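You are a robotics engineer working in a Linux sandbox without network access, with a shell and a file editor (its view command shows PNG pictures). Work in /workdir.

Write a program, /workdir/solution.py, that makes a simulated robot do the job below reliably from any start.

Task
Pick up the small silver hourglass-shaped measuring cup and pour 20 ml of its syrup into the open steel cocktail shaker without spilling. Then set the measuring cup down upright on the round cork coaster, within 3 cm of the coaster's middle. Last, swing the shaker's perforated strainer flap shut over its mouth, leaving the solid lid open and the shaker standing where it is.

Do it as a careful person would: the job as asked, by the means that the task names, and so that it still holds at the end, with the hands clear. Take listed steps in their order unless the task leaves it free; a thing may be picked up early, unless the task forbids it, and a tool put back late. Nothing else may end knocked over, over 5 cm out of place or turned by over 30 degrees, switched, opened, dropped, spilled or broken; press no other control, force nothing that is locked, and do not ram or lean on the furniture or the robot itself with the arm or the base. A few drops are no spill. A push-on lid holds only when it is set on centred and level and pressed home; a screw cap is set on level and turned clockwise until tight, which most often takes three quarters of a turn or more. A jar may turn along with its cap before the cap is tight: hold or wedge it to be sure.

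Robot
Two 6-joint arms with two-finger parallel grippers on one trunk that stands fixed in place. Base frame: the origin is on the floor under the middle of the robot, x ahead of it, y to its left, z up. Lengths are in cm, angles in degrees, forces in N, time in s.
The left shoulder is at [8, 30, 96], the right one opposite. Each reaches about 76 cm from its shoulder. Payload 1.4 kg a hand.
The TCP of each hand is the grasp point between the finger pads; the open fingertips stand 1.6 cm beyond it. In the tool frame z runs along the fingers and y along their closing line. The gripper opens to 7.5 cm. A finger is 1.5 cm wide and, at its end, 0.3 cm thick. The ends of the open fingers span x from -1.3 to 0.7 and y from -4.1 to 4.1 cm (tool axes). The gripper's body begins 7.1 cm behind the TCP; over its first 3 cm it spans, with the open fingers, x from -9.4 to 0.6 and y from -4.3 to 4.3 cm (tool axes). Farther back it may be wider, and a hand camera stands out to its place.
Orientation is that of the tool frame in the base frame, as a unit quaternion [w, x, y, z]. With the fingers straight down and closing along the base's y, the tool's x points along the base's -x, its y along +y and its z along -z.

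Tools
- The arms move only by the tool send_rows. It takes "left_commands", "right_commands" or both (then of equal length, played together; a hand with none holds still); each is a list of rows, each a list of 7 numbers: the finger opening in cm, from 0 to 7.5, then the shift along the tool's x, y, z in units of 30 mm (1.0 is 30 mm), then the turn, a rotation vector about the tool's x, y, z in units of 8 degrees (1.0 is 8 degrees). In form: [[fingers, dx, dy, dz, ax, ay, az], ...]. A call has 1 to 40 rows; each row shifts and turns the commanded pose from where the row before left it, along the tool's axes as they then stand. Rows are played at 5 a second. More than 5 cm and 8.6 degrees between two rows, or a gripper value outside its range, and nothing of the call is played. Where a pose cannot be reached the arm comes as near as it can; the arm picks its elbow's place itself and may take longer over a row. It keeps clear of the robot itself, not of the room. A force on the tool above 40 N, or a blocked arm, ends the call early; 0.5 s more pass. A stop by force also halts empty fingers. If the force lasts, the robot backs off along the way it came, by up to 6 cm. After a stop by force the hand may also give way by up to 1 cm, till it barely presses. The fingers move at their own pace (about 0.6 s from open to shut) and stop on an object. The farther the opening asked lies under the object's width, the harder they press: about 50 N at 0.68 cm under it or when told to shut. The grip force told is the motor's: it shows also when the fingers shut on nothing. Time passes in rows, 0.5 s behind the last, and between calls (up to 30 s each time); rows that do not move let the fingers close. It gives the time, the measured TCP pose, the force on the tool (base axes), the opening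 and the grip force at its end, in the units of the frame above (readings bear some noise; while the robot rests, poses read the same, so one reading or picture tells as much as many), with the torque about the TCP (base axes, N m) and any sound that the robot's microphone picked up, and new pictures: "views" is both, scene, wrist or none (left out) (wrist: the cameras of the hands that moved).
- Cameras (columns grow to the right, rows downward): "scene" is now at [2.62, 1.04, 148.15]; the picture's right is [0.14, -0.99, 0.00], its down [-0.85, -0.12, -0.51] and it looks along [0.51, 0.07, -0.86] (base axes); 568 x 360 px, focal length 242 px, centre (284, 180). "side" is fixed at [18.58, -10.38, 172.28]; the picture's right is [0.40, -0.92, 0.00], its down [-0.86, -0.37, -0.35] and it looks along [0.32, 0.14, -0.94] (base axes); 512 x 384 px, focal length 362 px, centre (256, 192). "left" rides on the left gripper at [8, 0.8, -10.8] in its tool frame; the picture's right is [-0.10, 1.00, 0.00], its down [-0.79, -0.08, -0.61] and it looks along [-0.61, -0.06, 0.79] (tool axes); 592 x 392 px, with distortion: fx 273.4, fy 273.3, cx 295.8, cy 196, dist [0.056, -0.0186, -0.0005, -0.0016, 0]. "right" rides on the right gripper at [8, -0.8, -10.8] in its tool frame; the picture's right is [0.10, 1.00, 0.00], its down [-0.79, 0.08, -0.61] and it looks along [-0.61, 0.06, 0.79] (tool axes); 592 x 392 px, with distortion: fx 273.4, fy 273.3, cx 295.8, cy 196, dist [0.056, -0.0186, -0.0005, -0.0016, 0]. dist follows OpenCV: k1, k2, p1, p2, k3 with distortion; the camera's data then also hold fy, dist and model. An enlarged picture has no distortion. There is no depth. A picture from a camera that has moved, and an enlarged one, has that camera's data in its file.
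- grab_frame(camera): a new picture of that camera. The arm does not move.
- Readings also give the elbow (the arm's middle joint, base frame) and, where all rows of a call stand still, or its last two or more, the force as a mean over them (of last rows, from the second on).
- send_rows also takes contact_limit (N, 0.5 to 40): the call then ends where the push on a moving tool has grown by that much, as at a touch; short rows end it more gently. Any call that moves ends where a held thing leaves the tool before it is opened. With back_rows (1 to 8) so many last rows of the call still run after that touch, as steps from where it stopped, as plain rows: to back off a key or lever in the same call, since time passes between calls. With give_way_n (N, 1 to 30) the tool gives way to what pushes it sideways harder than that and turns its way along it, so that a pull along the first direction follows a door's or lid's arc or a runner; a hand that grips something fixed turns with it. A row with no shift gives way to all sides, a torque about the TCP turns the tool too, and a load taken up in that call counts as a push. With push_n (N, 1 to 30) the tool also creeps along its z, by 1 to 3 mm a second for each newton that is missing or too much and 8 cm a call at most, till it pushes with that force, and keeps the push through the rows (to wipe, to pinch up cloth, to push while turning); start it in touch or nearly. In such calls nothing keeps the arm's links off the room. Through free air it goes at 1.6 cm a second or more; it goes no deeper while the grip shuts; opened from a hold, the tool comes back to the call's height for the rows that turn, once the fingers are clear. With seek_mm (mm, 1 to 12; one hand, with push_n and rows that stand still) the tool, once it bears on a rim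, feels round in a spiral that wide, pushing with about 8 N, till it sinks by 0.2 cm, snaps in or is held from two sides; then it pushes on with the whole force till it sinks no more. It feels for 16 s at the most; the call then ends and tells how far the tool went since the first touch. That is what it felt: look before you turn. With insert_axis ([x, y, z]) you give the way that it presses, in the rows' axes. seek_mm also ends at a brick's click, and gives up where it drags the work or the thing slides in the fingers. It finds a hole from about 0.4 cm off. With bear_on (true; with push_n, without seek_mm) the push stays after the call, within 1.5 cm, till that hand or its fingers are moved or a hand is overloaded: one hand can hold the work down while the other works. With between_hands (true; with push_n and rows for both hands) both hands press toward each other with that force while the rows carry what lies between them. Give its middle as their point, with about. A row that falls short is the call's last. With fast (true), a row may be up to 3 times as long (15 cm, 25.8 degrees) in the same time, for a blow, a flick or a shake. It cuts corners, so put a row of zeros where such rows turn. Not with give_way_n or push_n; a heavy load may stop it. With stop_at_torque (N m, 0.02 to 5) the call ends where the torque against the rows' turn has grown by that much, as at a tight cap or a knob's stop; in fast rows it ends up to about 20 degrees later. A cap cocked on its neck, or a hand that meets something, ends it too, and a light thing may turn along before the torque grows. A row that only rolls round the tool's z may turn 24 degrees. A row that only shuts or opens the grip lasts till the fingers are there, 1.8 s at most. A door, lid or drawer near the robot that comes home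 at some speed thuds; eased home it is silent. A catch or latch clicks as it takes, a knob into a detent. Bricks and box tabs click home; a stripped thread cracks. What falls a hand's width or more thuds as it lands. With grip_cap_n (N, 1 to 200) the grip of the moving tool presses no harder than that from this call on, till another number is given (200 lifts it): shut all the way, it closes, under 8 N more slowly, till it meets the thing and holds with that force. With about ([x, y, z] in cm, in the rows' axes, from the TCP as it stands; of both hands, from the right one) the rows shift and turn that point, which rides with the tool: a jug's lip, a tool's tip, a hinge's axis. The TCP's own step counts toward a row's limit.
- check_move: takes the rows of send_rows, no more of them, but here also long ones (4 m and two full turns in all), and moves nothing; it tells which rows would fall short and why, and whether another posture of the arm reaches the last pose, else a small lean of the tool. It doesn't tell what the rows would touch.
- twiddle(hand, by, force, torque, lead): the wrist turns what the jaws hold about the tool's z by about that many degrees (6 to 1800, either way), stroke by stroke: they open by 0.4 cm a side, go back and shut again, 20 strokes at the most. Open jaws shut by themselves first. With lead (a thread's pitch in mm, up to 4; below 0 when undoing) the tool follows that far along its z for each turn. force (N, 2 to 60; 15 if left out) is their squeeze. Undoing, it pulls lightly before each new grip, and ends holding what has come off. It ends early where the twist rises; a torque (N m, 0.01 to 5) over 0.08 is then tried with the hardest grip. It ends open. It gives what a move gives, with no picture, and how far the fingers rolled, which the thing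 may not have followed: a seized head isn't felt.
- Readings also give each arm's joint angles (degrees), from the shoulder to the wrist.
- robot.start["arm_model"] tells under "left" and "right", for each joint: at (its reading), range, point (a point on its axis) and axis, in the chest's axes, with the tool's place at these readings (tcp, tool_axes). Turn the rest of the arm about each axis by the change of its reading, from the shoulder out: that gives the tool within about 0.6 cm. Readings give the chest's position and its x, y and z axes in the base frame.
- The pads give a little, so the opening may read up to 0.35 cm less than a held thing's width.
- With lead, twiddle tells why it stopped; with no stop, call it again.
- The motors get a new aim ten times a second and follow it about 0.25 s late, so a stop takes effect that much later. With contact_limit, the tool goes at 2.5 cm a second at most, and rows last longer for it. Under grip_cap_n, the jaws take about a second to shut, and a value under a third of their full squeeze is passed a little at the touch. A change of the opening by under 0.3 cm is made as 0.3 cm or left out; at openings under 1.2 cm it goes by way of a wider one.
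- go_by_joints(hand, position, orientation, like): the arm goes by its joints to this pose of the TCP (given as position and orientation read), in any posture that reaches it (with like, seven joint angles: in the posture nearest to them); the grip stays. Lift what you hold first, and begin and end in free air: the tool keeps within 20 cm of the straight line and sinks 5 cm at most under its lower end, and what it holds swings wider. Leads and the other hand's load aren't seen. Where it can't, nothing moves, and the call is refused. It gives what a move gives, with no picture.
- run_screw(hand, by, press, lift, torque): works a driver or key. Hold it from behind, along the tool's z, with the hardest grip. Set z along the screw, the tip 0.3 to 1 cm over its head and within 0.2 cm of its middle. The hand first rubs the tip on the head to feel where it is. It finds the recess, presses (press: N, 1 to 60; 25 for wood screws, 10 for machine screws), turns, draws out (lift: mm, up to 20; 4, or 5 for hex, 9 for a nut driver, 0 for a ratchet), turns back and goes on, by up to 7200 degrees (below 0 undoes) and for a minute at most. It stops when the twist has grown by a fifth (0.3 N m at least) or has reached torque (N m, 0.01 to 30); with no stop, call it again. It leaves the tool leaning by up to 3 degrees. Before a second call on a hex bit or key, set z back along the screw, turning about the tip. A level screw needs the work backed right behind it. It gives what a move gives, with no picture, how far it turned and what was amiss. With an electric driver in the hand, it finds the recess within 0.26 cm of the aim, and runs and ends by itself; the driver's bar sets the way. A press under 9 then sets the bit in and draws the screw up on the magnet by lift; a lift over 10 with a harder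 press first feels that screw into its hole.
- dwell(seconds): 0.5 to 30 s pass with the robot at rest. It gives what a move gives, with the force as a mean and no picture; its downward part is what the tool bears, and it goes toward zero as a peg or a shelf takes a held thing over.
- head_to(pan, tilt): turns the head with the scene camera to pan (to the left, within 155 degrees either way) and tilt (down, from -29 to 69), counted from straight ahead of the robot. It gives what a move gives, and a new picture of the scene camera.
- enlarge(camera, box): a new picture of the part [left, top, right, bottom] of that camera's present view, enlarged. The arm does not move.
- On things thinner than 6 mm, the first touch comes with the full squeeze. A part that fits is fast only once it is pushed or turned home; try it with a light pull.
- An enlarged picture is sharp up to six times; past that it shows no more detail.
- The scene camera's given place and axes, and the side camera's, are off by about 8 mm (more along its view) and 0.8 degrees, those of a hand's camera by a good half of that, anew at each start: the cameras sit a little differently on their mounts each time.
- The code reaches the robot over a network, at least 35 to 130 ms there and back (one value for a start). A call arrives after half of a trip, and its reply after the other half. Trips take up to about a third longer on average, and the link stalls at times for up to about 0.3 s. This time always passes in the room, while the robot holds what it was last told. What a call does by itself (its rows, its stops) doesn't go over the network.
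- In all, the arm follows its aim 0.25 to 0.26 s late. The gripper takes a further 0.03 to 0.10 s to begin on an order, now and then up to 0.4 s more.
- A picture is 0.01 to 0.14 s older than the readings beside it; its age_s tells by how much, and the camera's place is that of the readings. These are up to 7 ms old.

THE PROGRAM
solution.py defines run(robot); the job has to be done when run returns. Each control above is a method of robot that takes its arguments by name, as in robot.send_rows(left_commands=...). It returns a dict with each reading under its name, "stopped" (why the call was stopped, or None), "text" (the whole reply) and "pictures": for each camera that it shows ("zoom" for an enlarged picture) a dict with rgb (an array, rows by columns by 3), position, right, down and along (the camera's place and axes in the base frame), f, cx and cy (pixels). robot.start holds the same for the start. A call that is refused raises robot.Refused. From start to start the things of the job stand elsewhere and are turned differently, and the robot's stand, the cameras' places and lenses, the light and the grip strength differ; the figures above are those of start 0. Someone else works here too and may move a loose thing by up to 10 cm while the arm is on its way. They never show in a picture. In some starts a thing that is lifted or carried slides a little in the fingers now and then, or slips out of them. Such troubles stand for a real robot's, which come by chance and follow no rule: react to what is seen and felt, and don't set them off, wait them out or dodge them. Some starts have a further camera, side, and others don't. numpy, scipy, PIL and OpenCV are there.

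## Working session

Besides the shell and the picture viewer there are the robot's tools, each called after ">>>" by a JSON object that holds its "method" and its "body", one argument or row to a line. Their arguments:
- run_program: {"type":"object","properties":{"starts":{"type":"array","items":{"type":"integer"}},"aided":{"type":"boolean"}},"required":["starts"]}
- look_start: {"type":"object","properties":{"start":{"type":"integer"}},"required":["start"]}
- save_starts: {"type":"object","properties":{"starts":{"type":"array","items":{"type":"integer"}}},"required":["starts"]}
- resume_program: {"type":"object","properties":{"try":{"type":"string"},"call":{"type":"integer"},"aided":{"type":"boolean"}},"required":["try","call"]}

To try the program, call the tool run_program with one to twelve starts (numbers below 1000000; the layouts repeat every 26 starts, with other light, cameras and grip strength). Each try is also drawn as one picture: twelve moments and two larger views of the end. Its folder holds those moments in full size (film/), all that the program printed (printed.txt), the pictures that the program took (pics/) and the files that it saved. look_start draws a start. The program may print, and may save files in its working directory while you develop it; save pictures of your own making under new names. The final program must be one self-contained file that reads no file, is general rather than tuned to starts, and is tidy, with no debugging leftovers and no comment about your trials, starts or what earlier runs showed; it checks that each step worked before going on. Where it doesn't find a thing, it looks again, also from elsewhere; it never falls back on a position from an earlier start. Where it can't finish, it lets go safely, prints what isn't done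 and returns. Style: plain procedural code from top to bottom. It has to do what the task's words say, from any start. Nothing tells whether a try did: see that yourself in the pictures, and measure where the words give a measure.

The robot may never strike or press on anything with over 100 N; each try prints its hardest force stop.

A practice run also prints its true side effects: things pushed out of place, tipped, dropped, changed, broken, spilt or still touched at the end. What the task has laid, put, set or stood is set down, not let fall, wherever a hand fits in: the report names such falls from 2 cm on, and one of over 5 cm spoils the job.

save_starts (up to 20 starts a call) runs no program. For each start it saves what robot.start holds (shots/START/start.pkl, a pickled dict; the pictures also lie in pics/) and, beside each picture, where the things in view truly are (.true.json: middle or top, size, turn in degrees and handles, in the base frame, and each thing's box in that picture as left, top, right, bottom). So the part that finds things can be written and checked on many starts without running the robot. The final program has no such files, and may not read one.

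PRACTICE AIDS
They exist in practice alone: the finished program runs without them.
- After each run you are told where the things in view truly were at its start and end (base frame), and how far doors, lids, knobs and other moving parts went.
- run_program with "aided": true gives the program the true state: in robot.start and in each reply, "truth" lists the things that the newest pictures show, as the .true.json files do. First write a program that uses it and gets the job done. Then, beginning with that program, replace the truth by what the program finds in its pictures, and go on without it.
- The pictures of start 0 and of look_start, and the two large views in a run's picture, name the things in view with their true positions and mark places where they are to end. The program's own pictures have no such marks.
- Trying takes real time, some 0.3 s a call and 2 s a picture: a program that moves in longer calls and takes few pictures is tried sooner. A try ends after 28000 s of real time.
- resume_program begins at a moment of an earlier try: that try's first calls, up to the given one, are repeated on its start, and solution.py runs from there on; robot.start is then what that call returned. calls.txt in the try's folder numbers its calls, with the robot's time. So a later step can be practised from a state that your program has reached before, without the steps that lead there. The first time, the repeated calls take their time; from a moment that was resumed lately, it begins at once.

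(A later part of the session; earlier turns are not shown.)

```bash
cd /workdir; cat parts/00_head.py parts/10_geometry.py parts/20_vision.py
```

```text
"""Pour 20 ml from the measuring cup into the shaker, set the cup on the coaster, shut the strainer flap.

Lengths are in cm and angles in degrees. Poses are pairs (position, axes).
"""
import cv2
import numpy as np
from scipy.ndimage import grey_erosion, map_coordinates, minimum_filter
from scipy.spatial.transform import Rotation

FORWARD, LEFT, UP = np.eye(3)
ORIGIN = np.zeros(3), np.eye(3)
SIDE = {"left": 1, "right": -1}
OTHER = {"left": "right", "right": "left"}
DOSE = 20.0

# The measuring cup: outer radius over height.
CUP_Z = [0.0, 3.35, 3.55, 8.8]
CUP_R = [1.86, 0.885, 0.885, 2.17]
CUP_HEIGHT = CUP_Z[-1]
HELD_WIDTH = 4.2
GRIP_FORCE = 25
GRIP_PITCH = 20.0
GRIP_POINT = np.array([-0.5, 0.0, 7.9])
# The syrup in ml at levels in the cup, and how much of it the cup keeps at tilts.
LEVELS = [3.6, 4.5, 5.0, 5.5, 6.0, 6.5, 7.0, 7.5, 8.0, 8.5]
VOLUMES = [0.0, 2.0, 3.7, 5.8, 8.4, 11.5, 15.2, 19.6, 24.6, 30.4]
KEPT_TILTS = [30, 45, 60, 69, 75, 85]
KEPT = [24.0, 17.5, 10.2, 6.3, 3.8, 0.5]
POUR_TILTS = np.array([0.0, 18, 30, 42, 54, 66, 78])

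# The shaker. Azimuths count from the strainer's hinge.
SHAKER_RADIUS = 3.4
SHAKER_HEIGHT = 15.8
HINGE_RADIUS = 4.2
HANDLE_AZIMUTH = 50.0
LID_AZIMUTH = 100.0
FLAP_OPEN = 102.0
# A flap's radius, its disc's and its tab's offset from the hinge, the tab's half width and where it begins.
STRAINER_SHAPE = 3.14, -0.24, 0.18, 0.8, 8.0
LID_SHAPE = 3.45, 0.17, 0.45, 1.03, 7.6
# The handle's blocks: outer radius, half width, lower and upper end.
HANDLE_BLOCKS = (6.55, 2.0, -SHAKER_HEIGHT, -6.05), (6.05, 1.65, -6.05, -1.1)
# Where a fingertip may push the strainer: the distance from the hinge, the offset along it, and a cost for the risk of missing.
PUSH_SPOTS = np.array([(4.2, 0, 0), (5.8, 0, 0.02), (4.4, -1.6, 0.03), (4.4, 1.6, 0.03), (7.2, 0, 0.08),
                       (8.3, 0, 0.15), (8.6, -0.35, 0.3), (8.6, 0.35, 0.3)])

COASTER_RADIUS = 5.0
COASTER_HEIGHT = 0.6
TOP_HALF = (27.0, 23.0)
TOP_HEIGHT = 72.0
# For each thing: its origin's height over the top, the height and radius of a ball round it, and the least quality of a fit.
THINGS = {"shaker": (SHAKER_HEIGHT, -3.0, 14.5, 0.35), "cup": (0.0, 4.4, 7.0, 0.53),
          "coaster": (COASTER_HEIGHT, 0.0, 7.5, 0.55), "glass": (0.0, 3.0, 6.5, 0.5)}

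# The arms.
UPPER_ARM = 26.4
FOREARM = 25.23
LINK = 7.38
WRIST_TO_TCP = np.array([4.34, 0.0, 16.7])
ARM_RADIUS = 4.5
FINGER_EDGES = [
    (0.84, -3.97, 0.78, 0.82, -4.37, -1.37), (0.85, -4.44, -1.67, 0.86, -6.0, -5.42),
    (0.93, -5.88, -6.37, 0.91, -4.28, -6.35), (0.75, -3.66, 0.27, 0.84, -3.99, -5.72),
    (-1.99, -3.87, 0.23, -5.23, -3.93, -4.24), (0.56, -6.01, -6.41, -1.24, -6.02, -6.4),
    (0.11, -2.99, -7.17, 0.1, -0.29, -7.15), (0.85, 3.95, 0.78, 0.81, 4.38, -1.37),
    (0.83, 4.47, -1.65, 0.8, 6.04, -5.4), (0.81, 0.78, -6.51, 0.81, 4.07, -6.49),
    (0.77, 3.64, 0.27, 0.84, 3.99, -5.72), (-2.19, 3.83, 0.12, -4.31, 3.91, -2.86)]


class Trouble(Exception):
    """A step has not worked."""


# ---------------------------------------------------------------- geometry


def unit(v):
    return v / np.linalg.norm(v, axis=-1, keepdims=True)


def heading(azimuth):
    a = np.radians(azimuth)
    return np.array([np.cos(a), np.sin(a), 0.0])


def azimuth_of(v):
    return np.degrees(np.arctan2(v[1], v[0]))


def wrap(angle):
    return (angle + 180) % 360 - 180


def turn(vector):
    """Rotation matrix of a rotation vector in degrees."""
    return cv2.Rodrigues(np.radians(np.asarray(vector, float)))[0]


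def turn_between(R0, R1):
    """Rotation vector in degrees from R0 to R1, in R0's axes."""
    return Rotation.from_matrix(R0.T @ R1).as_rotvec(degrees=True)


def tool_axes(yaw, pitch, roll=0.0):
    """Tool frame whose fingers point to an azimuth and down by a pitch."""
    return turn(yaw * UP) @ turn([0, 90 + pitch, 0]) @ turn(roll * UP)


def angle_between(a, b):
    return np.degrees(np.arccos(np.clip(unit(a) @ unit(b), -1, 1)))


def leaning_to(axis):
    """Smallest rotation that takes the vertical to this axis."""
    v = np.cross(UP, axis)
    return turn(v / max(np.linalg.norm(v), 1e-9) * angle_between(UP, axis))


def compose(a, b):
    """Poses are pairs (position, axes); b is given in a's frame."""
    return a[0] + a[1] @ b[0], a[1] @ b[1]


def inverse(a):
    return -a[1].T @ a[0], a[1].T


def placed(pose, points):
    return pose[0] + points @ pose[1].T


def shifted(pose, by):
    return pose[0] + by, pose[1]


def between(a, b, step, angle):
    """Evenly spaced poses after a, up to and including b."""
    w = turn_between(a[1], b[1])
    n = int(max(1, np.ceil(np.linalg.norm(b[0] - a[0]) / step), np.ceil(np.linalg.norm(w) / angle)))
    return [(a[0] + (b[0] - a[0]) * k / n, a[1] @ turn(w * k / n)) for k in range(1, n + 1)]


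def grid(*axes):
    return np.stack(np.meshgrid(*axes, indexing="ij"), -1).reshape(-1, len(axes))


def span(half, step):
    return np.arange(-int(half / step), int(half / step) + 1) * step


# ---------------------------------------------------------------- fitting outlines to pictures


def project(pic, X):
    d = np.asarray(X) - pic["position"]
    depth = np.maximum(d @ pic["along"], 1e-3)
    x, y = d @ pic["right"] / depth, d @ pic["down"] / depth
    if "dist" in pic:
        r2 = np.minimum(x * x + y * y, 2.5)
        k = 1 + pic["dist"][0] * r2 + pic["dist"][1] * r2 * r2
        x, y = x * k, y * k
    return np.stack([pic["cx"] + pic["f"] * x, pic["cy"] + pic["f"] * y], -1)


def ray_of(pic, pixel):
    """Lines of sight through pixels of a picture without distortion."""
    xy = (np.asarray(pixel, float) - [pic["cx"], pic["cy"]]) / pic["f"]
    return unit(pic["along"] + xy @ np.array([pic["right"], pic["down"]]))


def size_of(pic):
    return np.array(pic["rgb"].shape[1::-1])


def in_view(pic, X, border=3):
    u = project(pic, X)
    inside = (u >= border).all(-1) & (u < size_of(pic) - border).all(-1)
    return inside & (sample(pic["mask"], u) == 0) if "mask" in pic else inside


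def moved_camera(pic, pose):
    out = dict(pic, position=pose[0] + pose[1] @ pic["position"])
    out.update({k: pose[1] @ pic[k] for k in ("right", "down", "along")})
    return out


def sample(image, u):
    return map_coordinates(image, [u[..., 1], u[..., 0]], order=1, mode="nearest")


def gradient(pic):
    """Brightness gradient in units of the picture's own grain."""
    if "gradient" not in pic:
        g = cv2.GaussianBlur(np.sqrt(pic["rgb"].astype(np.float32).mean(2) + 6), (0, 0), 0.9)
        gx, gy = cv2.Sobel(g, cv2.CV_32F, 1, 0) / 8, cv2.Sobel(g, cv2.CV_32F, 0, 1) / 8
        grain = max(np.median(np.hypot(gx, gy)), 0.02)
        pic["gradient"] = [a * (1 - pic.get("mask", 0)) / grain for a in (gx, gy)]
    return pic["gradient"]


def edge_field(pic, spread):
    """Direction of the edges round each pixel, as a vector at twice their angle."""
    if ("field", spread) not in pic:
        gx, gy = gradient(pic)
        power = gx * gx + gy * gy + 25
        c, s = (cv2.GaussianBlur(a / power, (0, 0), spread) for a in (gx * gx - gy * gy, 2 * gx * gy))
        field = np.stack([c, s], -1) / (np.hypot(c, s) + 0.6 / spread ** 0.5)[..., None]
        pic["field", spread] = np.pad(field, ((1, 1), (1, 1), (0, 0)))
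    return pic["field", spread]


def edge_normals(pic, P, T):
    t = unit(project(pic, P + 0.01 * T) - project(pic, P) + 1e-12)
    return np.stack([-t[:, 1], t[:, 0]], -1)


def edge_scores(pic, P, T, shifts, spread):
    """How well the outline, points P with tangents T, lies on edges after each of the shifts."""
    field = edge_field(pic, spread)
    n = edge_normals(pic, P + shifts.mean(0), T)
    wanted = np.stack([n[:, 0] ** 2 - n[:, 1] ** 2, 2 * n[:, 0] * n[:, 1]], -1).astype(np.float32)
    scores = []
    for part in np.array_split(shifts, len(shifts) // 2000 + 1):
        u = np.clip(np.rint(project(pic, P + part[:, None])) + 1, 0, size_of(pic) + 1).astype(int)
        scores.append(np.einsum("hpk,pk->h", field[u[..., 1], u[..., 0]], wanted))
    return np.concatenate(scores) / len(P)


def best_few(scores, places, apart, count):
    scores, picks = scores.copy(), []
    while len(picks) < count and np.isfinite(scores.max()):
        picks.append(scores.argmax())
        scores[np.linalg.norm(places - places[picks[-1]], axis=1) < apart] = -np.inf
    return picks


def outline_at(pic, outline, pose):
    """The parts of an outline that show in the picture with the thing at this pose."""
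    p, R = pose
    P, T = outline((pic["position"] - p) @ R)
    return P @ R.T + p, T @ R.T


def refine(pic, outline, pose, slack, reaches=(6, 4, 3, 2, 2)):
    """Pull an outline onto the edges near it. Slack is how far it may turn about x, y and z.

    Gives the pose and the share of the outline that lies on edges.
    """
    gx, gy = gradient(pic)
    stiffness = 1 / np.maximum(np.r_[1.0, 1.0, 1.0, slack], 1e-3) ** 2
    total, quality = np.zeros(6), 0.0
    for reach in reaches:
        P, T = outline_at(pic, outline, pose)
        seen = in_view(pic, P)
        if seen.sum() < 25:
            return pose, 0.0
        P, T = P[seen], T[seen]
        u, n, middle = project(pic, P), edge_normals(pic, P, T), P.mean(0)
        steps = span(reach, 0.25)
        sx, sy = (sample(g, u[:, None] + n[:, None] * steps[:, None]) for g in (gx, gy))
        edge = np.maximum(np.abs(sx * n[:, :1] + sy * n[:, 1:]) - np.abs(sx * n[:, 1:] - sy * n[:, :1]), 0)
        peak = np.pad(edge[:, 1:-1] * ((edge[:, 1:-1] >= edge[:, :-2]) & (edge[:, 1:-1] > edge[:, 2:])), ((0, 0), (1, 1)))
        pick = (peak / (peak + 4) * np.exp(-0.85 * (steps / reach) ** 2)).argmax(1)
        offset, strength = steps[pick], peak[np.arange(len(P)), pick] ** 2
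        weight = strength / (strength + 9)
        motions = list(np.eye(3)) + [np.radians(np.cross(a, P - middle)) for a in np.eye(3)]
        J = np.stack([((project(pic, P + 1e-3 * m) - u) * n).sum(1) * 1e3 for m in motions], 1)
        x = np.zeros(6)
        for _ in range(5):
            w = 0.15 * weight / (1 + ((offset - J @ x) / (0.35 * reach)) ** 2) ** 2
            x = np.linalg.solve(J.T @ (J * w[:, None]) + np.diag(stiffness), J.T @ (w * offset) - stiffness * total)
        total += x
        pose = middle + x[:3] + turn(x[3:]) @ (pose[0] - middle), turn(x[3:]) @ pose[1]
        quality = np.sum(weight * (np.abs(offset - J @ x) < 1.2)) / max(len(P), 0.45 * len(seen))
    return pose, quality


def best_fit(fits):
    return max(fits, key=lambda fit: fit[1])


def locate(pic, outline, pose, across, deep, slack, turns=((0, 0, 0),), tries=6):
    """Search for an outline round a pose: across and along the line of sight, and turned in the given ways."""
    guesses, scores, places = [], [], []
    middle = outline_at(pic, outline, pose)[0].mean(0)
    distance = np.linalg.norm(middle - pic["position"])
    pixel, ray = distance / pic["f"], (middle - pic["position"]) / distance
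    side = unit(np.cross(pic["down"], ray))
    for k, w in enumerate(turns):
        turned = middle + turn(w) @ (pose[0] - middle), turn(w) @ pose[1]
        P, T = outline_at(pic, outline, turned)
        zoom_per_cm = P.std(0).max() * 1.7 / distance
        G = grid(span(across, 3 * pixel), span(across, 3 * pixel), span(deep, 3.5 * pixel / zoom_per_cm))
        shifts = G @ np.array([side, np.cross(ray, side), ray])
        score = edge_scores(pic, P[::2], T[::2], shifts, 2.5)
        for i in best_few(score, G * [1, 1, zoom_per_cm], 7 * pixel, tries):
            guesses.append(shifted(turned, shifts[i]))
            scores.append(score[i])
    pose, quality = best_fit(refine(pic, outline, guesses[i], slack) for i in np.argsort(scores)[::-1][:tries])
    return best_fit([(pose, quality), refine(pic, outline, pose, slack, (5, 3, 2, 2))])


# ---------------------------------------------------------------- outlines of the things


def ring(centre, radius, step, a=FORWARD, b=LEFT, start=0, end=360):
    count = max(4, int(np.radians(end - start) * radius / step))
    t = np.radians(start + (end - start) * (np.arange(count)[:, None] + 0.5) / count)
    return centre + radius * (np.cos(t) * a + np.sin(t) * b), np.cos(t) * b - np.sin(t) * a


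def line(a, b, step):
    a, b = np.array(a, float), np.array(b, float)
    count = max(2, int(np.linalg.norm(b - a) / step))
    return a + (np.arange(count)[:, None] + 0.5) / count * (b - a), np.tile(unit(b - a), (count, 1))


def polygon(corners, step):
    return [line(corners[i - 1], corners[i], step) for i in range(len(corners))]


def cone_sides(z0, r0, z1, r1, eye, step):
    cosine = (r0 + (r1 - r0) / (z1 - z0) * (eye[2] - z0)) / np.hypot(eye[0], eye[1])
    if abs(cosine) >= 1:
        return []
    sides = [heading(azimuth_of(eye) + s * np.degrees(np.arccos(cosine))) for s in (-1, 1)]
    return [line(r0 * d + z0 * UP, r1 * d + z1 * UP, step) for d in sides]


def joined(parts):
    return tuple(np.vstack(x) for x in zip(*parts))


def unhidden(parts, eye, solid, depth):
    P, T = joined(parts)
    clear = ~solid(P[:, None] + unit(eye - P)[:, None] * np.arange(0.15, depth, 0.2)[:, None]).any(1)
    return P[clear], T[clear]


def cup_outline(eye):
    """The cup's frame has its origin in the middle of the foot."""
    parts = [ring(z * UP, r, step) for z, r, step in zip(CUP_Z, CUP_R, (0.1, 0.2, 0.2, 0.1))]
    parts += cone_sides(CUP_Z[0], CUP_R[0], CUP_Z[1], CUP_R[1], eye, 0.2)
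    parts += cone_sides(CUP_Z[2], CUP_R[2], CUP_Z[3], CUP_R[3], eye, 0.2)
    return unhidden(parts, eye, inside_cup, 9)


def inside_cup(Q):
    return np.hypot(Q[..., 0], Q[..., 1]) < np.interp(Q[..., 2], CUP_Z, CUP_R, left=-1, right=-1) - 0.01


def flap_frame(azimuth, opening):
    """Hinge point, direction to the tab, outer normal and hinge axis of a flap, from the shaker's mouth."""
    out, a = heading(azimuth), np.radians(opening)
    return HINGE_RADIUS * out, np.sin(a) * UP - np.cos(a) * out, np.cos(a) * UP + np.sin(a) * out, heading(azimuth + 90)


def flap_parts(azimuth, opening):
    """The outlines of a flap's disc and of its tab."""
    radius, lift, tab_lift, tab_half, tab_start = LID_SHAPE if azimuth else STRAINER_SHAPE
    hinge, up, normal, axis = flap_frame(azimuth, opening)
    corners = (tab_start, -1), (tab_start, 1), (9.4, 1), (9.4, -1)
    tab = polygon([hinge + tab_lift * normal + u * up + s * tab_half * axis for u, s in corners], 0.3)
    return [ring(hinge + HINGE_RADIUS * up + lift * normal, radius, 0.3, up, axis), joined(tab)]


def inside_shaker(Q, opening):
    z, radial, lateral = Q[..., 2], Q @ heading(HANDLE_AZIMUTH), np.abs(Q @ heading(HANDLE_AZIMUTH + 90))
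    inside = (Q[..., 0] ** 2 + Q[..., 1] ** 2 < 3.3 ** 2) & (z < -0.3)
    for far, half, _, high in HANDLE_BLOCKS:
        inside |= (radial > 3.5) & (radial < far - 0.03) & (lateral < half - 0.03) & (z < high - 0.03)
    for azimuth, angle, (radius, lift, *_) in (0, opening, STRAINER_SHAPE), (LID_AZIMUTH, FLAP_OPEN, LID_SHAPE):
        hinge, up, normal, _ = flap_frame(azimuth, angle)
        d = Q - (hinge + HINGE_RADIUS * up + lift * normal)
        inside |= (np.abs(d @ normal) < 0.11) & (np.einsum("...k,...k->...", d, d) < (radius - 0.3) ** 2)
    return inside


def shaker_outline(eye, opening=FLAP_OPEN):
    """The shaker's frame has its origin in the middle of the mouth and x toward the strainer's hinge."""
    parts = [ring(0.05 * UP, 3.36, 0.3), ring(-15.1 * UP, 3.3, 0.35), ring(-SHAKER_HEIGHT * UP, 3.3, 0.8)]
    parts += cone_sides(-15, 3.35, -0.3, 3.35, eye, 0.4) + flap_parts(0, opening) + flap_parts(LID_AZIMUTH, FLAP_OPEN)
    parts += [line(3.35 * heading(a) - 13.45 * UP, 3.35 * heading(a) - 2.35 * UP, 0.4) for a in (175.3, 226.6)]
    parts += [ring(z * UP, 3.35, 0.4, start=175.3, end=226.6) for z in (-13.45, -2.35)]
    out, side = heading(HANDLE_AZIMUTH), heading(HANDLE_AZIMUTH + 90)
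    for far, half, low, high in HANDLE_BLOCKS:
        corners = np.array([r * out + s * half * side for r, s in ((3.45, -1), (far, -1), (far, 1), (3.45, 1))])
        parts += polygon(corners + high * UP, 0.5) + [line(c + low * UP, c + high * UP, 0.5) for c in corners]
    return unhidden(parts, eye, lambda Q: inside_shaker(Q, opening), 16)


def tin_outline(eye):
    """What shows of the shaker whichever way it is turned."""
    return joined([ring(0.05 * UP, 3.36, 0.4), ring(-SHAKER_HEIGHT * UP, 3.3, 0.4, start=azimuth_of(eye) - 90, end=azimuth_of(eye) + 90)]
                  + cone_sides(-15, 3.35, -0.3, 3.35, eye, 0.6))


def coaster_outline(eye):
    return ring(0 * UP, COASTER_RADIUS, 0.25)


def glass_outline(eye):
    return joined([ring(6 * UP, 2.45, 0.25), ring(0 * UP, 1.75, 0.6)] + cone_sides(0, 1.75, 6, 2.45, eye, 0.5))


def top_outline(eye):
    """The worktop and the cabinet beside it. The frame is in the top's middle, with x toward the wall."""
    x, y = TOP_HALF
    parts = polygon([(x, y, 0), (-x, y, 0), (-x, -y, 0), (x, -y, 0)], 1.0)
    return joined(parts + [line((-18, -32.6, 14), (26, -32.6, 14), 1.5)])


def finger_outline(hand):
    """The edges of the open fingers that the hand's camera sees, in the tool frame."""
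    P, T = joined([line(e[:3], e[3:], 0.15) for e in FINGER_EDGES])
    mirror = [1, SIDE[hand], 1]
    return lambda eye: (P * mirror, T * mirror)


def outline_of(scene, name):
    return {"cup": cup_outline, "coaster": coaster_outline, "glass": glass_outline,
            "shaker": lambda eye: shaker_outline(eye, scene["opening"])}[name]


# ---------------------------------------------------------------- reading the syrup's level and the strainer's angle


def peak_of(values, places):
    k = values.argmax()
    weights = np.maximum(values - values[k] / 2, 0) * (np.abs(np.arange(len(values)) - k) < 7)
    return weights @ places / max(weights.sum(), 1e-9), values[k]


def syrup_level(pic, cup):
    """The height in the cup at which its far inner wall turns dark, and the strength of that edge."""
    eye = placed(inverse(cup), pic["position"])
    z = np.arange(8.5, 3.6, -0.02)
    around = np.array([heading(azimuth_of(-eye) + a) for a in span(50, 2)])
    wall = (np.interp(z, CUP_Z, CUP_R) - 0.06)[:, None, None] * around + z[:, None, None] * UP
    shade = sample(np.log(pic["rgb"].mean(2) + 10), project(pic, placed(cup, wall)))
    return peak_of(np.median(shade[:-8] - shade[8:], 1), z[4:-4])


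def strainer_angle(pic, shaker):
    """The angle at which the strainer's disc and tab lie best on edges, and how well they do."""
    eye, angles, scores = placed(inverse(shaker), pic["position"]), np.arange(-2, 107, 1.0), []
    shifts = grid(span(0.1, 0.1), span(0.1, 0.1), [0.0])
    for angle in angles:
        score = 0
        for part in flap_parts(0, angle):
            P, T = unhidden([part], eye, lambda Q: inside_shaker(Q, angle), 16)
            if len(P):
                share = len(P) / max(len(P), 0.6 * len(part[0]))
                score = score + share * edge_scores(pic, placed(shaker, P), T @ shaker[1].T, shifts, 1.2) / 2
        scores.append(np.max(score))
    return max(angles[np.argmax(scores)], 0), max(scores)
```

```bash
cd /workdir; cat parts/30_arm.py parts/40_model.py parts/50_survey.py
```

```text
# ---------------------------------------------------------------- moving


def read_pose(reply, hand):
    w, x, y, z = reply[hand + "_orientation"]
    return np.array(reply[hand + "_position"], float), Rotation.from_quat([x, y, z, w]).as_matrix()


def new_arm(robot, hand):
    """What is known of an arm. Its camera's true seat is taken from where the fingers show."""
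    pose = read_pose(robot.start, hand)
    view = moved_camera(robot.start["pictures"][hand], inverse(pose))
    seat, quality = locate(dict(view), finger_outline(hand), ORIGIN, 1.6, 3.0, [0.3] * 3)
    return {"hand": hand, "aim": pose, "pose": pose, "lead": ORIGIN, "opening": 7.5, "width": 7.5, "cup": None,
            "way_back": [], "view": view, "seat": inverse(seat) if quality > 0.45 else ORIGIN}


def rows_along(start, poses, opening):
    rows = []
    for pose in poses:
        shift, twist = (pose[0] - start[0]) @ start[1], turn_between(start[1], pose[1])
        rows.append([float(v) for v in (opening, *(shift / 3), *(twist / 8))])
        start = pose
    return rows


def play(robot, arm, poses, **options):
    """Go through poses, one a row, and check that the arm got there."""
    hand = arm["hand"]
    for first in range(0, len(poses), 40):
        part = poses[first:first + 40]
        reply = robot.send_rows(**{hand + "_commands": rows_along(arm["aim"], part, arm["opening"])}, **options)
        arm["aim"], arm["pose"], arm["width"] = part[-1], read_pose(reply, hand), reply[hand + "_gripper_width"]
        LOG("rows", hand, len(part), reply)
        if (reply["stopped"] or np.linalg.norm(arm["pose"][0] - arm["aim"][0]) > 3.5
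                or np.linalg.norm(turn_between(arm["pose"][1], arm["aim"][1])) > 8):
            arm["aim"], arm["lead"] = arm["pose"], ORIGIN
            raise Trouble(f"the {hand} arm didn't get through: {reply['stopped'] or 'it fell short'}")


def move(robot, arm, waypoints, step=2.0, angle=6.0, rest=1):
    """Go on straight lines through waypoints, with a gentle start and stop. The aim leads as last trimmed."""
    poses = [arm["aim"]]
    for p, R in waypoints:
        poses += between(poses[-1], (p + arm["lead"][0], arm["lead"][1] @ R), step / 4, angle / 4)
    marks, last = [0], len(poses) - 1
    while marks[-1] < last:
        marks.append(marks[-1] + min(4, len(marks), (last - marks[-1] + 2) // 2, last - marks[-1]))
    play(robot, arm, [poses[k] for k in marks[1:]] + poses[-1:] * rest)


def trim(robot, arm, goal, within=0.25, angle=1.0):
    """Let the aim lead by as much as the soft joints leave the hand short of its goal."""
    for _ in range(4):
        miss, twist = goal[0] - arm["pose"][0], goal[1] @ turn_between(arm["pose"][1], goal[1])
        if np.linalg.norm(miss) < within and np.linalg.norm(twist) < angle:
            return
        lead = arm["lead"][0] + 0.8 * miss, turn_between(np.eye(3), arm["lead"][1]) + 0.8 * twist
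        arm["lead"] = np.clip(lead[0], -1.8, 1.8), turn(np.clip(lead[1], -3, 3))
        move(robot, arm, [goal])


def go_to(robot, arm, goal, step=1.2, **exactness):
    move(robot, arm, [goal], step)
    trim(robot, arm, goal, **exactness)


def press_down(robot, arm, height):
    """Sink in small steps till the hand stops following; that should be with the TCP near this height."""
    heights = [arm["pose"][0][2]]
    while heights[-1] > height - 2.0:
        play(robot, arm, [shifted(arm["aim"], -0.3 * UP)] * 2)
        heights.append(arm["pose"][0][2])
        steps = 3 if heights[-1] < height + 0.7 else 6
        if len(heights) > steps and heights[-steps - 1] - heights[-1] < 0.1 * steps:
            LOG("pressed", np.array(heights) - height)
            return play(robot, arm, [shifted(arm["aim"], 0.15 * steps * UP)] * 2)
    raise Trouble("the hand found nothing to bear on")


def set_fingers(robot, arm, opening, rows=4, **options):
    if opening != arm["opening"]:
        arm["opening"] = opening
        play(robot, arm, [arm["aim"]] * rows, **options)


# ---------------------------------------------------------------- reach and clearance


def posture(hand, p, R):
    """For tool poses: the room left to the joints' limits (degrees) and points along the arm."""
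    base = np.array([6.0, 30.0 * SIDE[hand], 96.0])
    wrist = p - R @ WRIST_TO_TCP
    out = unit((wrist - base) * [1, 1, 0])
    left = np.cross(UP, out)
    z = R[:, :, 2]
    link = np.arctan2((z * out).sum(1), z[:, 2]) % (2 * np.pi)
    swing = np.degrees(np.arcsin(np.clip((z * left).sum(1), -1, 1)))
    roll = np.degrees(np.arctan2((R[:, :, 0] * left).sum(1), (R[:, :, 1] * left).sum(1)))
    knuckle = wrist - LINK * (np.sin(link)[:, None] * out + np.cos(link)[:, None] * UP)
    shoulder = base + 2 * out
    far, high = ((knuckle - shoulder) * out).sum(1), (knuckle - shoulder)[:, 2]
    length = np.hypot(far, high)
    bend = np.arccos(np.clip((length ** 2 - UPPER_ARM ** 2 - FOREARM ** 2) / (2 * UPPER_ARM * FOREARM), -1, 1))
    lean = np.arctan2(far, high) - np.arctan2(FOREARM * np.sin(bend), UPPER_ARM + FOREARM * np.cos(bend))
    elbow = shoulder + UPPER_ARM * (np.sin(lean)[:, None] * out + np.cos(lean)[:, None] * UP)
    spare = np.min([7 * (UPPER_ARM + FOREARM - 0.3 - length), 150 - np.degrees(bend),
                    86 - np.abs(np.degrees(link - lean - bend)), 80 - np.abs(swing), 114 - np.abs(roll)], 0)
    joints = [wrist, knuckle] + [knuckle + (elbow - knuckle) * t for t in (0.25, 0.5, 0.75, 1.0)]
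    return spare, np.stack(joints, 1)


def finger_points(width, step=1.5):
    """Points along the edges of both fingers, in the tool frame."""
    z = np.arange(1.5, -6.1, -step)
    thick = np.interp(z, [-6.0, -1.4, 1.5], [2.3, 0.62, 0.3])
    back = np.interp(z, [-6.0, -4.2, 0.2, 1.5], [-9.0, -5.2, -2.0, -1.3])
    edges = (0.8 + 0 * z, thick), ((back + 0.8) / 2, 0.8 * thick), (back, 0.2 + 0.25 * thick)
    return np.vstack([np.stack([x, s * (width / 2 + y), z], 1) for s in (-1, 1) for x, y in edges])


def body_points():
    """Points on the hull of the gripper's body and its camera, in the tool frame."""
    body = grid([-9.4, -6.1, -2.7], [-4.3, -1.5, 1.5, 4.3], [-7.1, -10.1])
    underside = grid([0.6], np.linspace(-4.3, 4.3, 6), [-7.1, -8.6, -10.1])
    motor = grid([-7.0, -1.7], [-2.3, 2.3], [-13.0])
    stalk = [(x, 0, -12.3) for x in (1.0, 3.5, 6.0)]
    camera = grid([8.0, 10.6], [-2.0, 2.0], [-11.0, -13.8])
    return np.vstack([body, underside, motor, stalk, camera])


def cup_points(pose, heights=(0, 6.0, CUP_HEIGHT)):
    """Points on the hull of the measuring cup."""
    return placed(pose, np.vstack([ring(z * UP, np.interp(z, CUP_Z, CUP_R), 1.3)[0] for z in heights]))


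def hand_points(width, cup=None):
    """The hull of a hand and of the cup that it may hold."""
    return np.vstack([finger_points(width), body_points()] + ([] if cup is None else [cup_points(cup)]))


def outside_both(a, b):
    """Distance from a solid, given the distances along two of its independent directions."""
    return np.hypot(np.maximum(a, 0), np.maximum(b, 0)) + np.minimum(np.maximum(a, b), 0)


def outside_column(P, foot, radius, height):
    x, y, z = np.moveaxis(P - foot, -1, 0)
    return outside_both(np.hypot(x, y) - radius, np.abs(z - height / 2) - height / 2)


def outside_flap(Q, azimuth, opening, radius, dome):
    hinge, up, normal, axis = flap_frame(azimuth, opening)
    u, s, w = ((Q - hinge) @ direction for direction in (up, axis, normal))
    off_centre = np.hypot(u - HINGE_RADIUS, s)
    disc = outside_both(off_centre - radius, np.maximum(-0.3 - w, w - 0.3 - dome * np.maximum(1 - off_centre ** 2 / radius ** 2, 0)))
    tab = outside_both(outside_both(np.abs(u - 8.2) - 1.2, np.abs(s) - 1.0), np.abs(w - 0.3) - 0.2)
    return np.minimum(disc, tab)


def outside_things(P, scene, ignore):
    """Distance of points from the wall, its switch, the neighbouring cabinet, the robot's deck and the things."""
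    u, v, z = np.moveaxis(placed(inverse(scene["top"]), P), -1, 0)
    Q, foot = placed(inverse(scene["shaker"]), P), -SHAKER_HEIGHT * UP
    gaps = [27 - u, np.maximum(v + 22.5, 19 - u), np.maximum(v + 31, np.maximum(-27 - u, z - 15.5)),
            np.maximum(P[..., 0] - 16, P[..., 2] - 89), outside_flap(Q, LID_AZIMUTH, FLAP_OPEN, 3.5, 1.2)]
    if "tin" not in ignore:
        gaps.append(outside_column(Q, foot, SHAKER_RADIUS, SHAKER_HEIGHT))
        gaps.append(outside_column(Q, foot + 5 * heading(HANDLE_AZIMUTH), 2.1, SHAKER_HEIGHT - 0.8))
    if "strainer" not in ignore:
        gaps.append(outside_flap(Q, 0, scene["opening"], 3.2, 0))
    if "glass" in scene:
        gaps.append(outside_column(P, scene["glass"][0], 2.7, 6))
    if "cup" in scene and "cup" not in ignore:
        gaps.append(outside_column(P, scene["cup"][0], CUP_R[-1], CUP_HEIGHT))
    if "top" not in ignore:
        gaps.append(z)
    return np.min(gaps, 0)


def merit(hand, poses, scene, points, gaps, ignore=()):
    """For each tool pose: below 0 if it is out of reach or too close to something, up to 1 if it is comfortable.

    Gaps are the least and the wanted clearance.
    """
    p, R = (np.array(x) for x in zip(*poses))
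    spare, joints = posture(hand, p, R)
    rating = np.minimum(spare / 15, 1)
    near = np.flatnonzero(rating > -0.3)
    for part in np.array_split(near, len(near) // 500 + 1):
        P = p[part, None] + points @ R[part].transpose(0, 2, 1)
        other_hand = outside_column(P, parked(OTHER[hand])[0] - 2 * UP, 10, 32)
        gap = np.minimum(np.minimum(outside_things(P, scene, ignore), other_hand).min(1),
                         outside_things(joints[part], scene, ignore).min(1) - ARM_RADIUS)
        rating[part] = np.minimum(rating[part], (gap - gaps[0]) / (gaps[1] - gaps[0]))
    return np.where(spare / 15 > -0.3, rating, rating - 5)


def parked(hand):
    return np.array([28.0, 34.0 * SIDE[hand], 95.0]), tool_axes(0, 80)


# ---------------------------------------------------------------- looking


def ball(centre, radius):
    return centre + radius * unit(grid([-1.0, 0, 1], [-1.0, 0, 1], [-1.0, 1]))


def round_about(name, place, more=0.0):
    _, middle, radius, _ = THINGS[name]
    return ball(place + middle * UP, radius + more)


def enlarged(robot, camera, view, points):
    """An enlarged picture of the part of a camera's view that holds the points."""
    size, u = size_of(view), project(view, points)
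    low, high = np.clip(u.min(0), 0, size), np.clip(u.max(0), 0, size)
    half = size / 2 * np.clip(((high - low) / size).max(), 1 / 6, 1)
    middle = np.clip((low + high) / 2, half, size - half)
    box = [int(round(v)) for v in (*(middle - half), *(middle + half))]
    return dict(robot.enlarge(camera=camera, box=box)["pictures"]["zoom"])


def turn_head(robot, direction):
    tilt = np.clip(angle_between(direction, UP) - 90, -25, 68)
    return dict(robot.head_to(pan=float(azimuth_of(direction)), tilt=float(tilt))["pictures"]["scene"])


def head_picture(robot, scene, points):
    """An enlarged picture of the head's camera, with its offset from the hands' readings allowed for."""
    pic = enlarged(robot, "scene", scene["view"], points - scene["offset"])
    return moved_camera(pic, (scene["offset"], np.eye(3)))


def hand_picture(robot, arm, points):
    """An enlarged picture of a hand's camera, with its seat allowed for."""
    seated = compose(arm["pose"], arm["seat"])
    pic = enlarged(robot, arm["hand"], moved_camera(arm["view"], seated), points)
    return moved_camera(pic, compose(seated, inverse(arm["pose"])))


def masked(pic, pose, width, cup):
    """A picture of a hand's camera, with the pixels marked that the hand itself and its load cover."""
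    mask = np.zeros(pic["rgb"].shape[:2], np.uint8)
    parts = np.split(finger_points(width), 2) + [body_points()[:42]]
    if cup is not None:
        parts += [cup_points(cup, CUP_Z[:2]), cup_points(cup, CUP_Z[2:])]
    for points in parts:
        pixels = np.clip(project(pic, placed(pose, points)), -9e3, 9e3)
        cv2.fillConvexPoly(mask, cv2.convexHull(np.int32(pixels)), 1)
    return dict(pic, mask=cv2.dilate(mask, np.ones((7, 7), np.uint8)))


def cork_patches(pic):
    """Where a coaster would lie, for each patch of cork colour; the largest first."""
    rgb = cv2.GaussianBlur(pic["rgb"].astype(np.float32), (0, 0), 1.2) + 20
    yellow = (np.minimum(rgb[..., 0], rgb[..., 1]) - rgb[..., 2]) / rgb.sum(2)
    _, labels, stats, _ = cv2.connectedComponentsWithStats(np.uint8(yellow - np.median(yellow) > 0.052))
    places = []
    for k in np.argsort(-stats[1:, 4])[:3] + 1:
        rays = ray_of(pic, np.argwhere(labels == k)[:, ::-1])
        if len(rays) > 60:
            half_angle = 2 * np.sqrt(np.linalg.eigvalsh(np.cov(rays.T))[-1])
            places.append(pic["position"] + unit(rays.mean(0)) * COASTER_RADIUS / half_angle)
    return places


def fit_top(pic, coaster):
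    """The pose of the worktop on which the coaster lies, and the quality of the fit."""
    level, guesses = coaster - COASTER_HEIGHT * UP, []
    places = grid(span(TOP_HALF[0] - 2, 1.5), span(TOP_HALF[1] - 2, 1.5), [0.0])
    for yaw in azimuth_of(coaster) + span(100, 4):
        R = turn(yaw * UP)
        P, T = outline_at(pic, top_outline, (level, R))
        scores = edge_scores(pic, P[::2], T[::2], places @ R.T, 3.5)
        guesses.append((scores.max(), (level + R @ places[scores.argmax()], R)))
    guesses.sort(key=lambda guess: -guess[0])
    return best_fit(locate(pic, top_outline, pose, 3, 5, [0.01, 0.01, 3]) for _, pose in guesses[:4])


def find_top(robot):
    """Look round for the coaster and the worktop under it, and begin the scene with that."""
    pan, tilt = robot.start["head pan, tilt"]
    for by_pan, by_tilt in (0, 0), (30, 0), (-30, 0), (0, -20), (60, -10), (-60, -10):
        view = turn_head(robot, tool_axes(pan + by_pan, tilt + by_tilt)[:, 2])
        for place in cork_patches(view):
            top, quality = fit_top(view, place)
            if quality > 0.5:
                view = turn_head(robot, top[0] * [0.8, 0.8, 1] - view["position"])
                top, _ = locate(enlarged(robot, "scene", view, over_top(top)), top_outline, top, 2, 3, [0.01, 0.01, 3])
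                offset = (TOP_HEIGHT - top[0][2]) * UP
                return {"view": view, "offset": offset, "top": shifted(top, offset), "opening": FLAP_OPEN}
    raise Trouble("the worktop with the coaster is nowhere to be seen")


def over_top(top):
    return placed(top, grid([-TOP_HALF[0], TOP_HALF[0]], [-TOP_HALF[1], TOP_HALF[1]], [0, 24]))


def likely_places(pic, scene, name):
    """Where on the worktop a thing may stand, the likeliest first. A known one has not gone far."""
    outline, top = tin_outline if name == "shaker" else outline_of(scene, name), scene["top"]
    shifts = grid(span(4.6, 0.45), span(4.6, 0.45), [0.0]) @ top[1].T
    tiles = placed(top, grid(np.arange(-22.5, 23, 9), np.arange(-18, 19, 9), [THINGS[name][0]]))
    scores = np.hstack([edge_scores(pic, *outline_at(pic, outline, (tile, np.eye(3))), shifts, 1.5) for tile in tiles])
    places = (tiles[:, None] + shifts).reshape(-1, 3)
    if name in scene:
        scores[np.linalg.norm(places - scene[name][0], axis=1) > 15] = -np.inf
    return places[best_few(scores, places, 3, 2 if name in scene else 4)]


def fit_thing(pic, scene, name, place):
    """The pose of an upright thing near a place on the worktop, and the quality of the fit."""
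    outline = outline_of(scene, name)
    if name == "shaker":
        shifts, guesses = grid(span(1.8, 0.2), span(1.8, 0.2), [0.0]), []
        for R in (turn(azimuth * UP) for azimuth in range(0, 360, 12)):
            scores = edge_scores(pic, *outline_at(pic, outline, (place, R)), shifts, 2.0)
            guesses.append((scores.max(), (place + shifts[scores.argmax()], R)))
        guesses.sort(key=lambda guess: -guess[0])
        pose, quality = best_fit(refine(pic, outline, pose, [0.01, 0.01, 8]) for _, pose in guesses[:3])
    else:
        pose, quality = locate(pic, outline, (place, np.eye(3)), 1.5, 2.5, [0.01] * 3)
    height = place[2]
    if name == "cup" and "coaster" in scene and np.linalg.norm(place - scene["coaster"][0]) < COASTER_RADIUS:
        height += COASTER_HEIGHT
    ray = outline_at(pic, outline, pose)[0].mean(0) - pic["position"]
    return shifted(pose, ray * (height - pose[0][2]) / ray[2]), quality


def survey(take, scene, names):
    """Search the worktop for things, in pictures got by take(points). Those that don't show keep their last place.

    Gives for each thing that shows how far it is from there.
    """
    wide, found = take(over_top(scene["top"])), {}
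    for name in names:
        for place in likely_places(wide, scene, name):
            pose, quality = fit_thing(take(round_about(name, place)), scene, name, place)
            LOG("survey", name, pose[0], quality)
            if quality > THINGS[name][3]:
                found[name] = np.linalg.norm(pose[0] - scene[name][0]) if name in scene else 0.0
                scene[name] = pose
                break
    return found


def look_over(robot, scene, names):
    return survey(lambda points: head_picture(robot, scene, points), scene, names)


def sight(robot, arm, scene, name, reach):
    """Fit a thing in the hand's camera and bring the scene into line with it. False if it doesn't show there."""
    pic = masked(hand_picture(robot, arm, round_about(name, scene[name][0], reach - 1.5)), arm["pose"], arm["width"], arm["cup"])
    leans = [a * pic["along"] for a in ((0, -3, 3) if reach > 2 else (0,))]
    slack = [min(reach, 3)] * 2 + [3 if name == "shaker" else 0.01]
    pose, quality = locate(pic, outline_of(scene, name), scene[name], reach, reach, slack, leans)
    by = pose[0] - scene[name][0]
    LOG("sight", name, by, quality, pic, outline_of(scene, name), pose)
    if quality < 0.75 * THINGS[name][3] or np.linalg.norm(by) > 1.5 * reach:
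        return False
    scene.update({key: shifted(scene[key], by) for key in ("top", *THINGS) if key in scene})
    scene[name], scene["offset"] = pose, scene["offset"] + by
    return True


def check_grip(robot, arm):
    """Make sure that the cup is between the fingers, and find how it sits there."""
    if not HELD_WIDTH - 0.8 < arm["width"] < HELD_WIDTH + 0.4:
        raise Trouble("the cup isn't held by its rim")
    cup = compose(arm["pose"], arm["cup"])
    pic = masked(hand_picture(robot, arm, ball(placed(cup, 4.4 * UP), 5.5)), arm["pose"], arm["width"], None)
    fit, quality = refine(pic, cup_outline, cup, [4, 4, 4])
    if quality < 0.55:
        swings = [a * arm["pose"][1][:, 1] for a in span(16, 8)]
        fit, quality = best_fit([(fit, quality), locate(pic, cup_outline, cup, 1.8, 3.0, [6, 6, 6], swings)])
    LOG("grip", compose(inverse(arm["pose"]), fit), quality, pic, cup_outline, fit)
    if quality < 0.35:
        raise Trouble("the cup doesn't show between the fingers")
    arm["cup"] = compose(inverse(arm["pose"]), fit)
```

```bash
cd /workdir; cat parts/60_plan.py
```

```text
# ---------------------------------------------------------------- planning


def wanted_grip():
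    """The tool's pose in the cup's frame: the fingertips take the rim, and the camera hangs clear of the top."""
    return GRIP_POINT, tool_axes(0, GRIP_PITCH)


def grip_of(cup):
    """The tool's pose in the cup's frame, from the cup's pose in the tool frame."""
    grip = inverse(cup)
    return compose((np.zeros(3), turn(-azimuth_of(grip[1][:, 2]) * UP)), grip)


def beside(foot, grip, yaw, back=0.0, up=0.0):
    """The tool's pose at a standing cup, drawn back and raised."""
    return compose(foot, compose((np.zeros(3), turn(yaw * UP)), shifted(grip, [-back, 0, up])))


def plan_stand(hand, scene, foot, grip):
    """The merit and the yaw of the best way to take or leave the cup at a place."""
    yaws = span(130, 5)
    poses = [beside(foot, grip, yaw, *offset) for yaw in yaws for offset in ((0, 0), (4.5, 1.5), (9, 5), (0, 5))]
    rating = merit(hand, poses, scene, hand_points(7.5), (1.2, 5.0), ("cup", "top")).reshape(len(yaws), -1).min(1)
    k = (rating + 0.1 * np.convolve(rating, np.ones(7) / 7, "same")).argmax()
    return rating[k], yaws[k]


def pouring(shaker, grip, yaw, side, tilt, height):
    """The tool's pose with the cup tipped toward one side of the hand, its lip at a height over the shaker's mouth."""
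    way = yaw + side
    R = turn(tilt * heading(way + 90)) @ turn(yaw * UP)
    lip = height * UP - 0.7 * heading(way) - np.interp(tilt, POUR_TILTS[:2], [2.0, 0.0]) * heading(yaw)
    foot = lip - R @ (CUP_R[-1] * heading(side) + CUP_HEIGHT * UP)
    return compose((shaker[0], leaning_to(shaker[1][:, 2])), compose((foot, R), grip))


def plan_pour(hand, scene, grip):
    """The merit of the best way to pour, low and forward past the fingertips, as (yaw, side, heights at POUR_TILTS)."""
    facing = azimuth_of(scene["shaker"][0] - [6, 30 * SIDE[hand], 0])
    options = grid(facing + span(60, 10), [-120, -105, -90, -75, -60, -45, 45, 60, 75, 90, 105, 120])
    heights = np.arange(4.0, 16.1, 1.0)
    poses = [pouring(scene["shaker"], grip, *option, tilt, 0) for tilt in POUR_TILTS for option in options]
    poses = [shifted(pose, height * UP) for height in heights for pose in poses]
    rating = merit(hand, poses, scene, hand_points(HELD_WIDTH, inverse(grip)), (1.0, 3.0), ("cup",))
    rating = rating.reshape(len(heights), len(POUR_TILTS), len(options))
    rating[:, 1:] = np.minimum(rating[:, 1:], np.pad(rating, ((0, 1), (0, 0), (0, 0)), "edge")[1:, :-1])
    cost = np.exp(-5 * np.maximum(rating, -3)) + 0.012 * heights[:, None, None] * np.sign(POUR_TILTS - 1)[:, None]
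    for t in range(len(POUR_TILTS) - 2, -1, -1):
        cost[:, t] += minimum_filter(cost[:, t + 1], (3, 1), mode="nearest")
    h, k = np.unravel_index((cost[:, 0] + 0.008 * np.abs(options[:, 1])).argmin(), cost[:, 0].shape)
    steps = [h]
    for t in range(1, len(POUR_TILTS)):
        steps.append(min(np.clip(steps[-1] + np.array([0, -1, 1]), 0, len(heights) - 1), key=lambda h: cost[h, t, k]))
    return min(rating[h, t, k] for t, h in enumerate(steps)), (*options[k], heights[steps])


def plan_view(arm, scene, target, pitches, near):
    """A pose close to another from which the hand's camera sees the target points well."""
    view = moved_camera(arm["view"], arm["seat"])
    view = masked(view, ORIGIN, arm["width"], arm["cup"])
    held = 0 if arm["cup"] is None else GRIP_PITCH - angle_between(grip_of(arm["cup"])[1][:, 2], UP) + 90
    rays = ray_of(view, grid([0.22, 0.5, 0.78], [0.17, 0.3, 0.45]) * size_of(view))
    spots = np.vstack([view["position"] + distance * rays for distance in (17, 21, 26, 32)])
    axes = [tool_axes(yaw, pitch - held) for yaw in azimuth_of(near[1][:, 2]) + span(60, 15) for pitch in pitches]
    poses = [(target.mean(0) - R @ spot, R) for R in axes for spot in spots]
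    seen = np.array([placed(inverse(pose), target) for pose in poses])
    shown = in_view(view, seen, 25).mean(1)
    away = [np.linalg.norm(p - near[0]) + np.linalg.norm(turn_between(R, near[1])) / 4 for p, R in poses]
    rating = merit(arm["hand"], poses, scene, hand_points(arm["width"], arm["cup"]), (2.0, 6.0))
    k = (np.minimum(rating, 0.5 + 0.3 * rating) + 2 * np.minimum(rating, 0) + 1.5 * shown - 0.012 * np.array(away)).argmax()
    if rating[k] < 0:
        raise Trouble("the hand finds no place to look from")
    return poses[k]


def plan_show(arm, scene, eye):
    """A pose at which the head's camera looks into the upright cup, past the hand and the arm."""
    hand, grip, points = arm["hand"], grip_of(arm["cup"]), hand_points(arm["width"], arm["cup"])
    options = grid([26, 29, 32, 35], SIDE[hand] * np.array([-8, -3, 2, 7]), [86, 90, 94], span(120, 15))
    poses = [beside((option[:3], np.eye(3)), grip, option[3]) for option in options]
    mouths = options[:, :3] + CUP_HEIGHT * UP
    rays = unit(eye - mouths)
    body = np.array([placed(pose, body_points()) for pose in poses])
    off_line = np.linalg.norm(np.cross(body - mouths[:, None], rays[:, None]), axis=-1).min(1)
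    rating = np.minimum(merit(hand, poses, scene, points, (2.0, 6.0)), (off_line - 2.5) / 3)
    k = (np.minimum(rating, 0.6) - np.degrees(np.arccos(rays[:, 2])) / 25).argmax()
    if rating[k] < 0:
        raise Trouble("the cup can't be held under the head's camera")
    return poses[k]


def plan_rest(scene, hands):
    """A free place on the worktop where these hands can leave and take the cup."""
    spots = [compose(scene["top"], (spot, np.eye(3)))[0] for spot in grid(span(20, 5), span(15, 5), [0.0])]
    spots = [(spot, np.eye(3)) for spot in spots if outside_things(spot + 3 * UP, scene, ("top",)) > 6
             and np.linalg.norm(spot - scene["coaster"][0]) > COASTER_RADIUS + 4]
    return max(spots, key=lambda spot: min(plan_stand(hand, scene, spot, wanted_grip())[0] for hand in hands))


def plan_clearing(hand, scene, pose):
    """A pose in free air, from which the shut fingers come straight to a pose near the shaker."""
    back = -pose[1][:, 2]
    ways = unit(grid([0, 0.5, 1], [0, 1], [-1, 0, 1])[3:] @ np.array([UP, back, unit(np.cross(UP, back))]))
    poses = [shifted(pose, way * distance) for way in ways for distance in (1.5, 3, 4.5, 6)]
    cost = np.exp(-5 * np.maximum(merit(hand, poses, scene, hand_points(0), (0.3, 3.5)), -3))
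    return poses[4 * cost.reshape(-1, 4).sum(1).argmin() + 3]


def plan_route(arm, scene, goal):
    """The merit and the waypoints of a clear way from where the hand is to a goal."""
    start, hand = arm["pose"], arm["hand"]
    shoulder = np.array([6, 30 * SIDE[hand], 0])

    def aside(pose, height, back):
        return shifted(pose, max(height - pose[0][2], 0) * UP - back * heading(azimuth_of(pose[0] - shoulder)))

    routes = [[goal]]
    for height, first, second in grid([0, 88, 94, 100, 106], [0, 7, 14], [0, 7, 14]):
        routes.append([aside(start, height, first), aside(goal, height, second), goal])
    halfway = start[1] @ turn(turn_between(start[1], goal[1]) / 2)
    for hub in grid([34, 42], SIDE[hand] * np.array([2, 14, 26]), [96, 103, 110]):
        routes.append([aside(start, start[0][2] + 4, 0), (hub, halfway), aside(goal, goal[0][2] + 4, 0), goal])
    paths = [sum((between(a, b, 2.0, 9.0) for a, b in zip([start] + route, route)), []) for route in routes]
    rating = merit(hand, [start] + sum(paths, []), scene, hand_points(arm["width"], arm["cup"]), (1.2, 5.5))
    parts = np.split(rating[1:] - min(rating[0], rating[-1], 0), np.cumsum([len(path) for path in paths])[:-1])
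    k = np.argmax([3 * part.min() - 0.1 * (1 - part).sum() - 0.02 * len(part) for part in parts])
    return parts[k].min(), routes[k]


def pushing(shaker, R, spots, opening):
    """For shut fingers with axes R: the TCP places at which they touch the strainer from outside, at spots on it."""
    hinge, up, normal, axis = flap_frame(0, opening)
    origin, F = compose(shaker, (hinge, np.stack([up, axis, normal], 1)))
    tip = np.array([0.2, 0, 1.5])
    fingers = (finger_points(0, 0.4)[np.abs(finger_points(0, 0.4)[:, 2]) < 3.4] - tip) @ R.transpose(0, 2, 1) @ F
    u, s, w = np.moveaxis(fingers[:, None] + spots[:, None], -1, 0)
    on_tab = (np.abs(u - 8.2) < 1.3) & (np.abs(s) < 0.9)
    lift = np.where(on_tab, 0.25 - w, np.where(np.hypot(u - HINGE_RADIUS, s) < 3.2, -w, -9)).max(-1)
    return (origin + (spots + lift[..., None] * UP) @ F.T - (R @ tip)[:, None]).reshape(-1, 3), F[:, 2]


def push_costs(hand, scene, R, opening):
    """For each of the axes at each of the PUSH_SPOTS: the places and costs of touching the strainer, and of standing off it."""
    axes, now = np.repeat(R, len(PUSH_SPOTS), 0), dict(scene, opening=opening)
    touching, normal = pushing(scene["shaker"], R, PUSH_SPOTS * [1, 1, 0], opening)
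    hooking = axes[:, :, 2] @ normal
    slant = np.minimum((0.9 - hooking) / 0.7, (opening / 40 - 0.1 - hooking) / 0.5)
    places = touching, touching + 1.7 * unit(normal - np.maximum(hooking, 0)[:, None] * axes[:, :, 2])
    usable, costs = slant > -0.1, []
    for p in places:
        poses, rating = list(zip(p[usable], axes[usable])), np.full(len(p), -3.0)
        if poses:
            rating[usable] = np.minimum(merit(hand, poses, now, body_points(), (0.3, 2.8)),
                                        merit(hand, poses, now, finger_points(0), (0.3, 2.8), ("strainer", "tin")))
        usable = rating > -0.3
        costs.append(np.exp(-5 * np.clip(rating, -3, np.maximum(slant, -3))) + np.tile(PUSH_SPOTS[:, 2], len(R)))
    return places, costs


def plan_push(hand, scene):
    """The cost and the poses of the best stroke toward shutting the strainer; the first and last stand off it.

    The hand may turn a little from stop to stop. The stroke ends early where starting afresh is easier than going on.
    """
    facing = azimuth_of(scene["shaker"][0] - [6, 30 * SIDE[hand], 0])
    ranges = facing + span(60, 10), [7, 11, 16, 22, 29, 37, 46, 56, 67], span(75, 25)
    R = np.array([tool_axes(*angles) for angles in grid(*ranges)])
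    shape = (*map(len, ranges), len(PUSH_SPOTS))
    stops = [push_costs(hand, scene, R, angle) for angle in np.linspace(scene["opening"], 0, int(scene["opening"] / 11) + 2)]
    touch, off = np.moveaxis(np.reshape([costs for _, costs in stops], (len(stops), 2, *shape)), 1, 0)
    changes = grid([-1, 0, 1], [-1, 0, 1], [-1, 0, 1], [0])
    effort = 0.05 * np.abs(changes).sum(1)
    going_on, ending = [np.full(shape, np.inf)], [touch[-1] + off[-1]]
    for k in range(len(stops) - 2, -1, -1):
        rest = np.minimum(going_on[0], ending[0])
        going_on.insert(0, touch[k] + grey_erosion(rest, structure=-effort.reshape(3, 3, 3, 1), mode="nearest"))
        ending.insert(0, touch[k] + off[k] + 1.0 + (off[k] + going_on[0]).min())
    total = off[0] + going_on[0]
    states = [np.unravel_index(total.argmin(), shape)]
    for k in range(1, len(stops)):
        nearby = np.clip(states[-1] + changes, 0, np.array(shape) - 1)
        states.append(tuple(nearby[(np.minimum(going_on[k], ending[k])[tuple(nearby.T)] + effort).argmin()]))
        if ending[k][states[-1]] < going_on[k][states[-1]]:
            break
    picks = [np.ravel_multi_index(state, shape) for state in states]
    visits = [(0, 1)] + [(k, 0) for k in range(len(picks))] + [(len(picks) - 1, 1)]
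    poses = [(stops[k][0][standing_off][picks[k]], R[picks[k] // len(PUSH_SPOTS)]) for k, standing_off in visits]
    global DBG; DBG=(np.array([-np.log(1e-9+stops[k][1][o][picks[k]]-PUSH_SPOTS[states[k][3],2])/5 for k,o in visits]),[''.join('%x'%x for x in s) for s in states])
    return total.min(), poses, scene["opening"] * (1 - (len(picks) - 1) / (len(stops) - 1))
```

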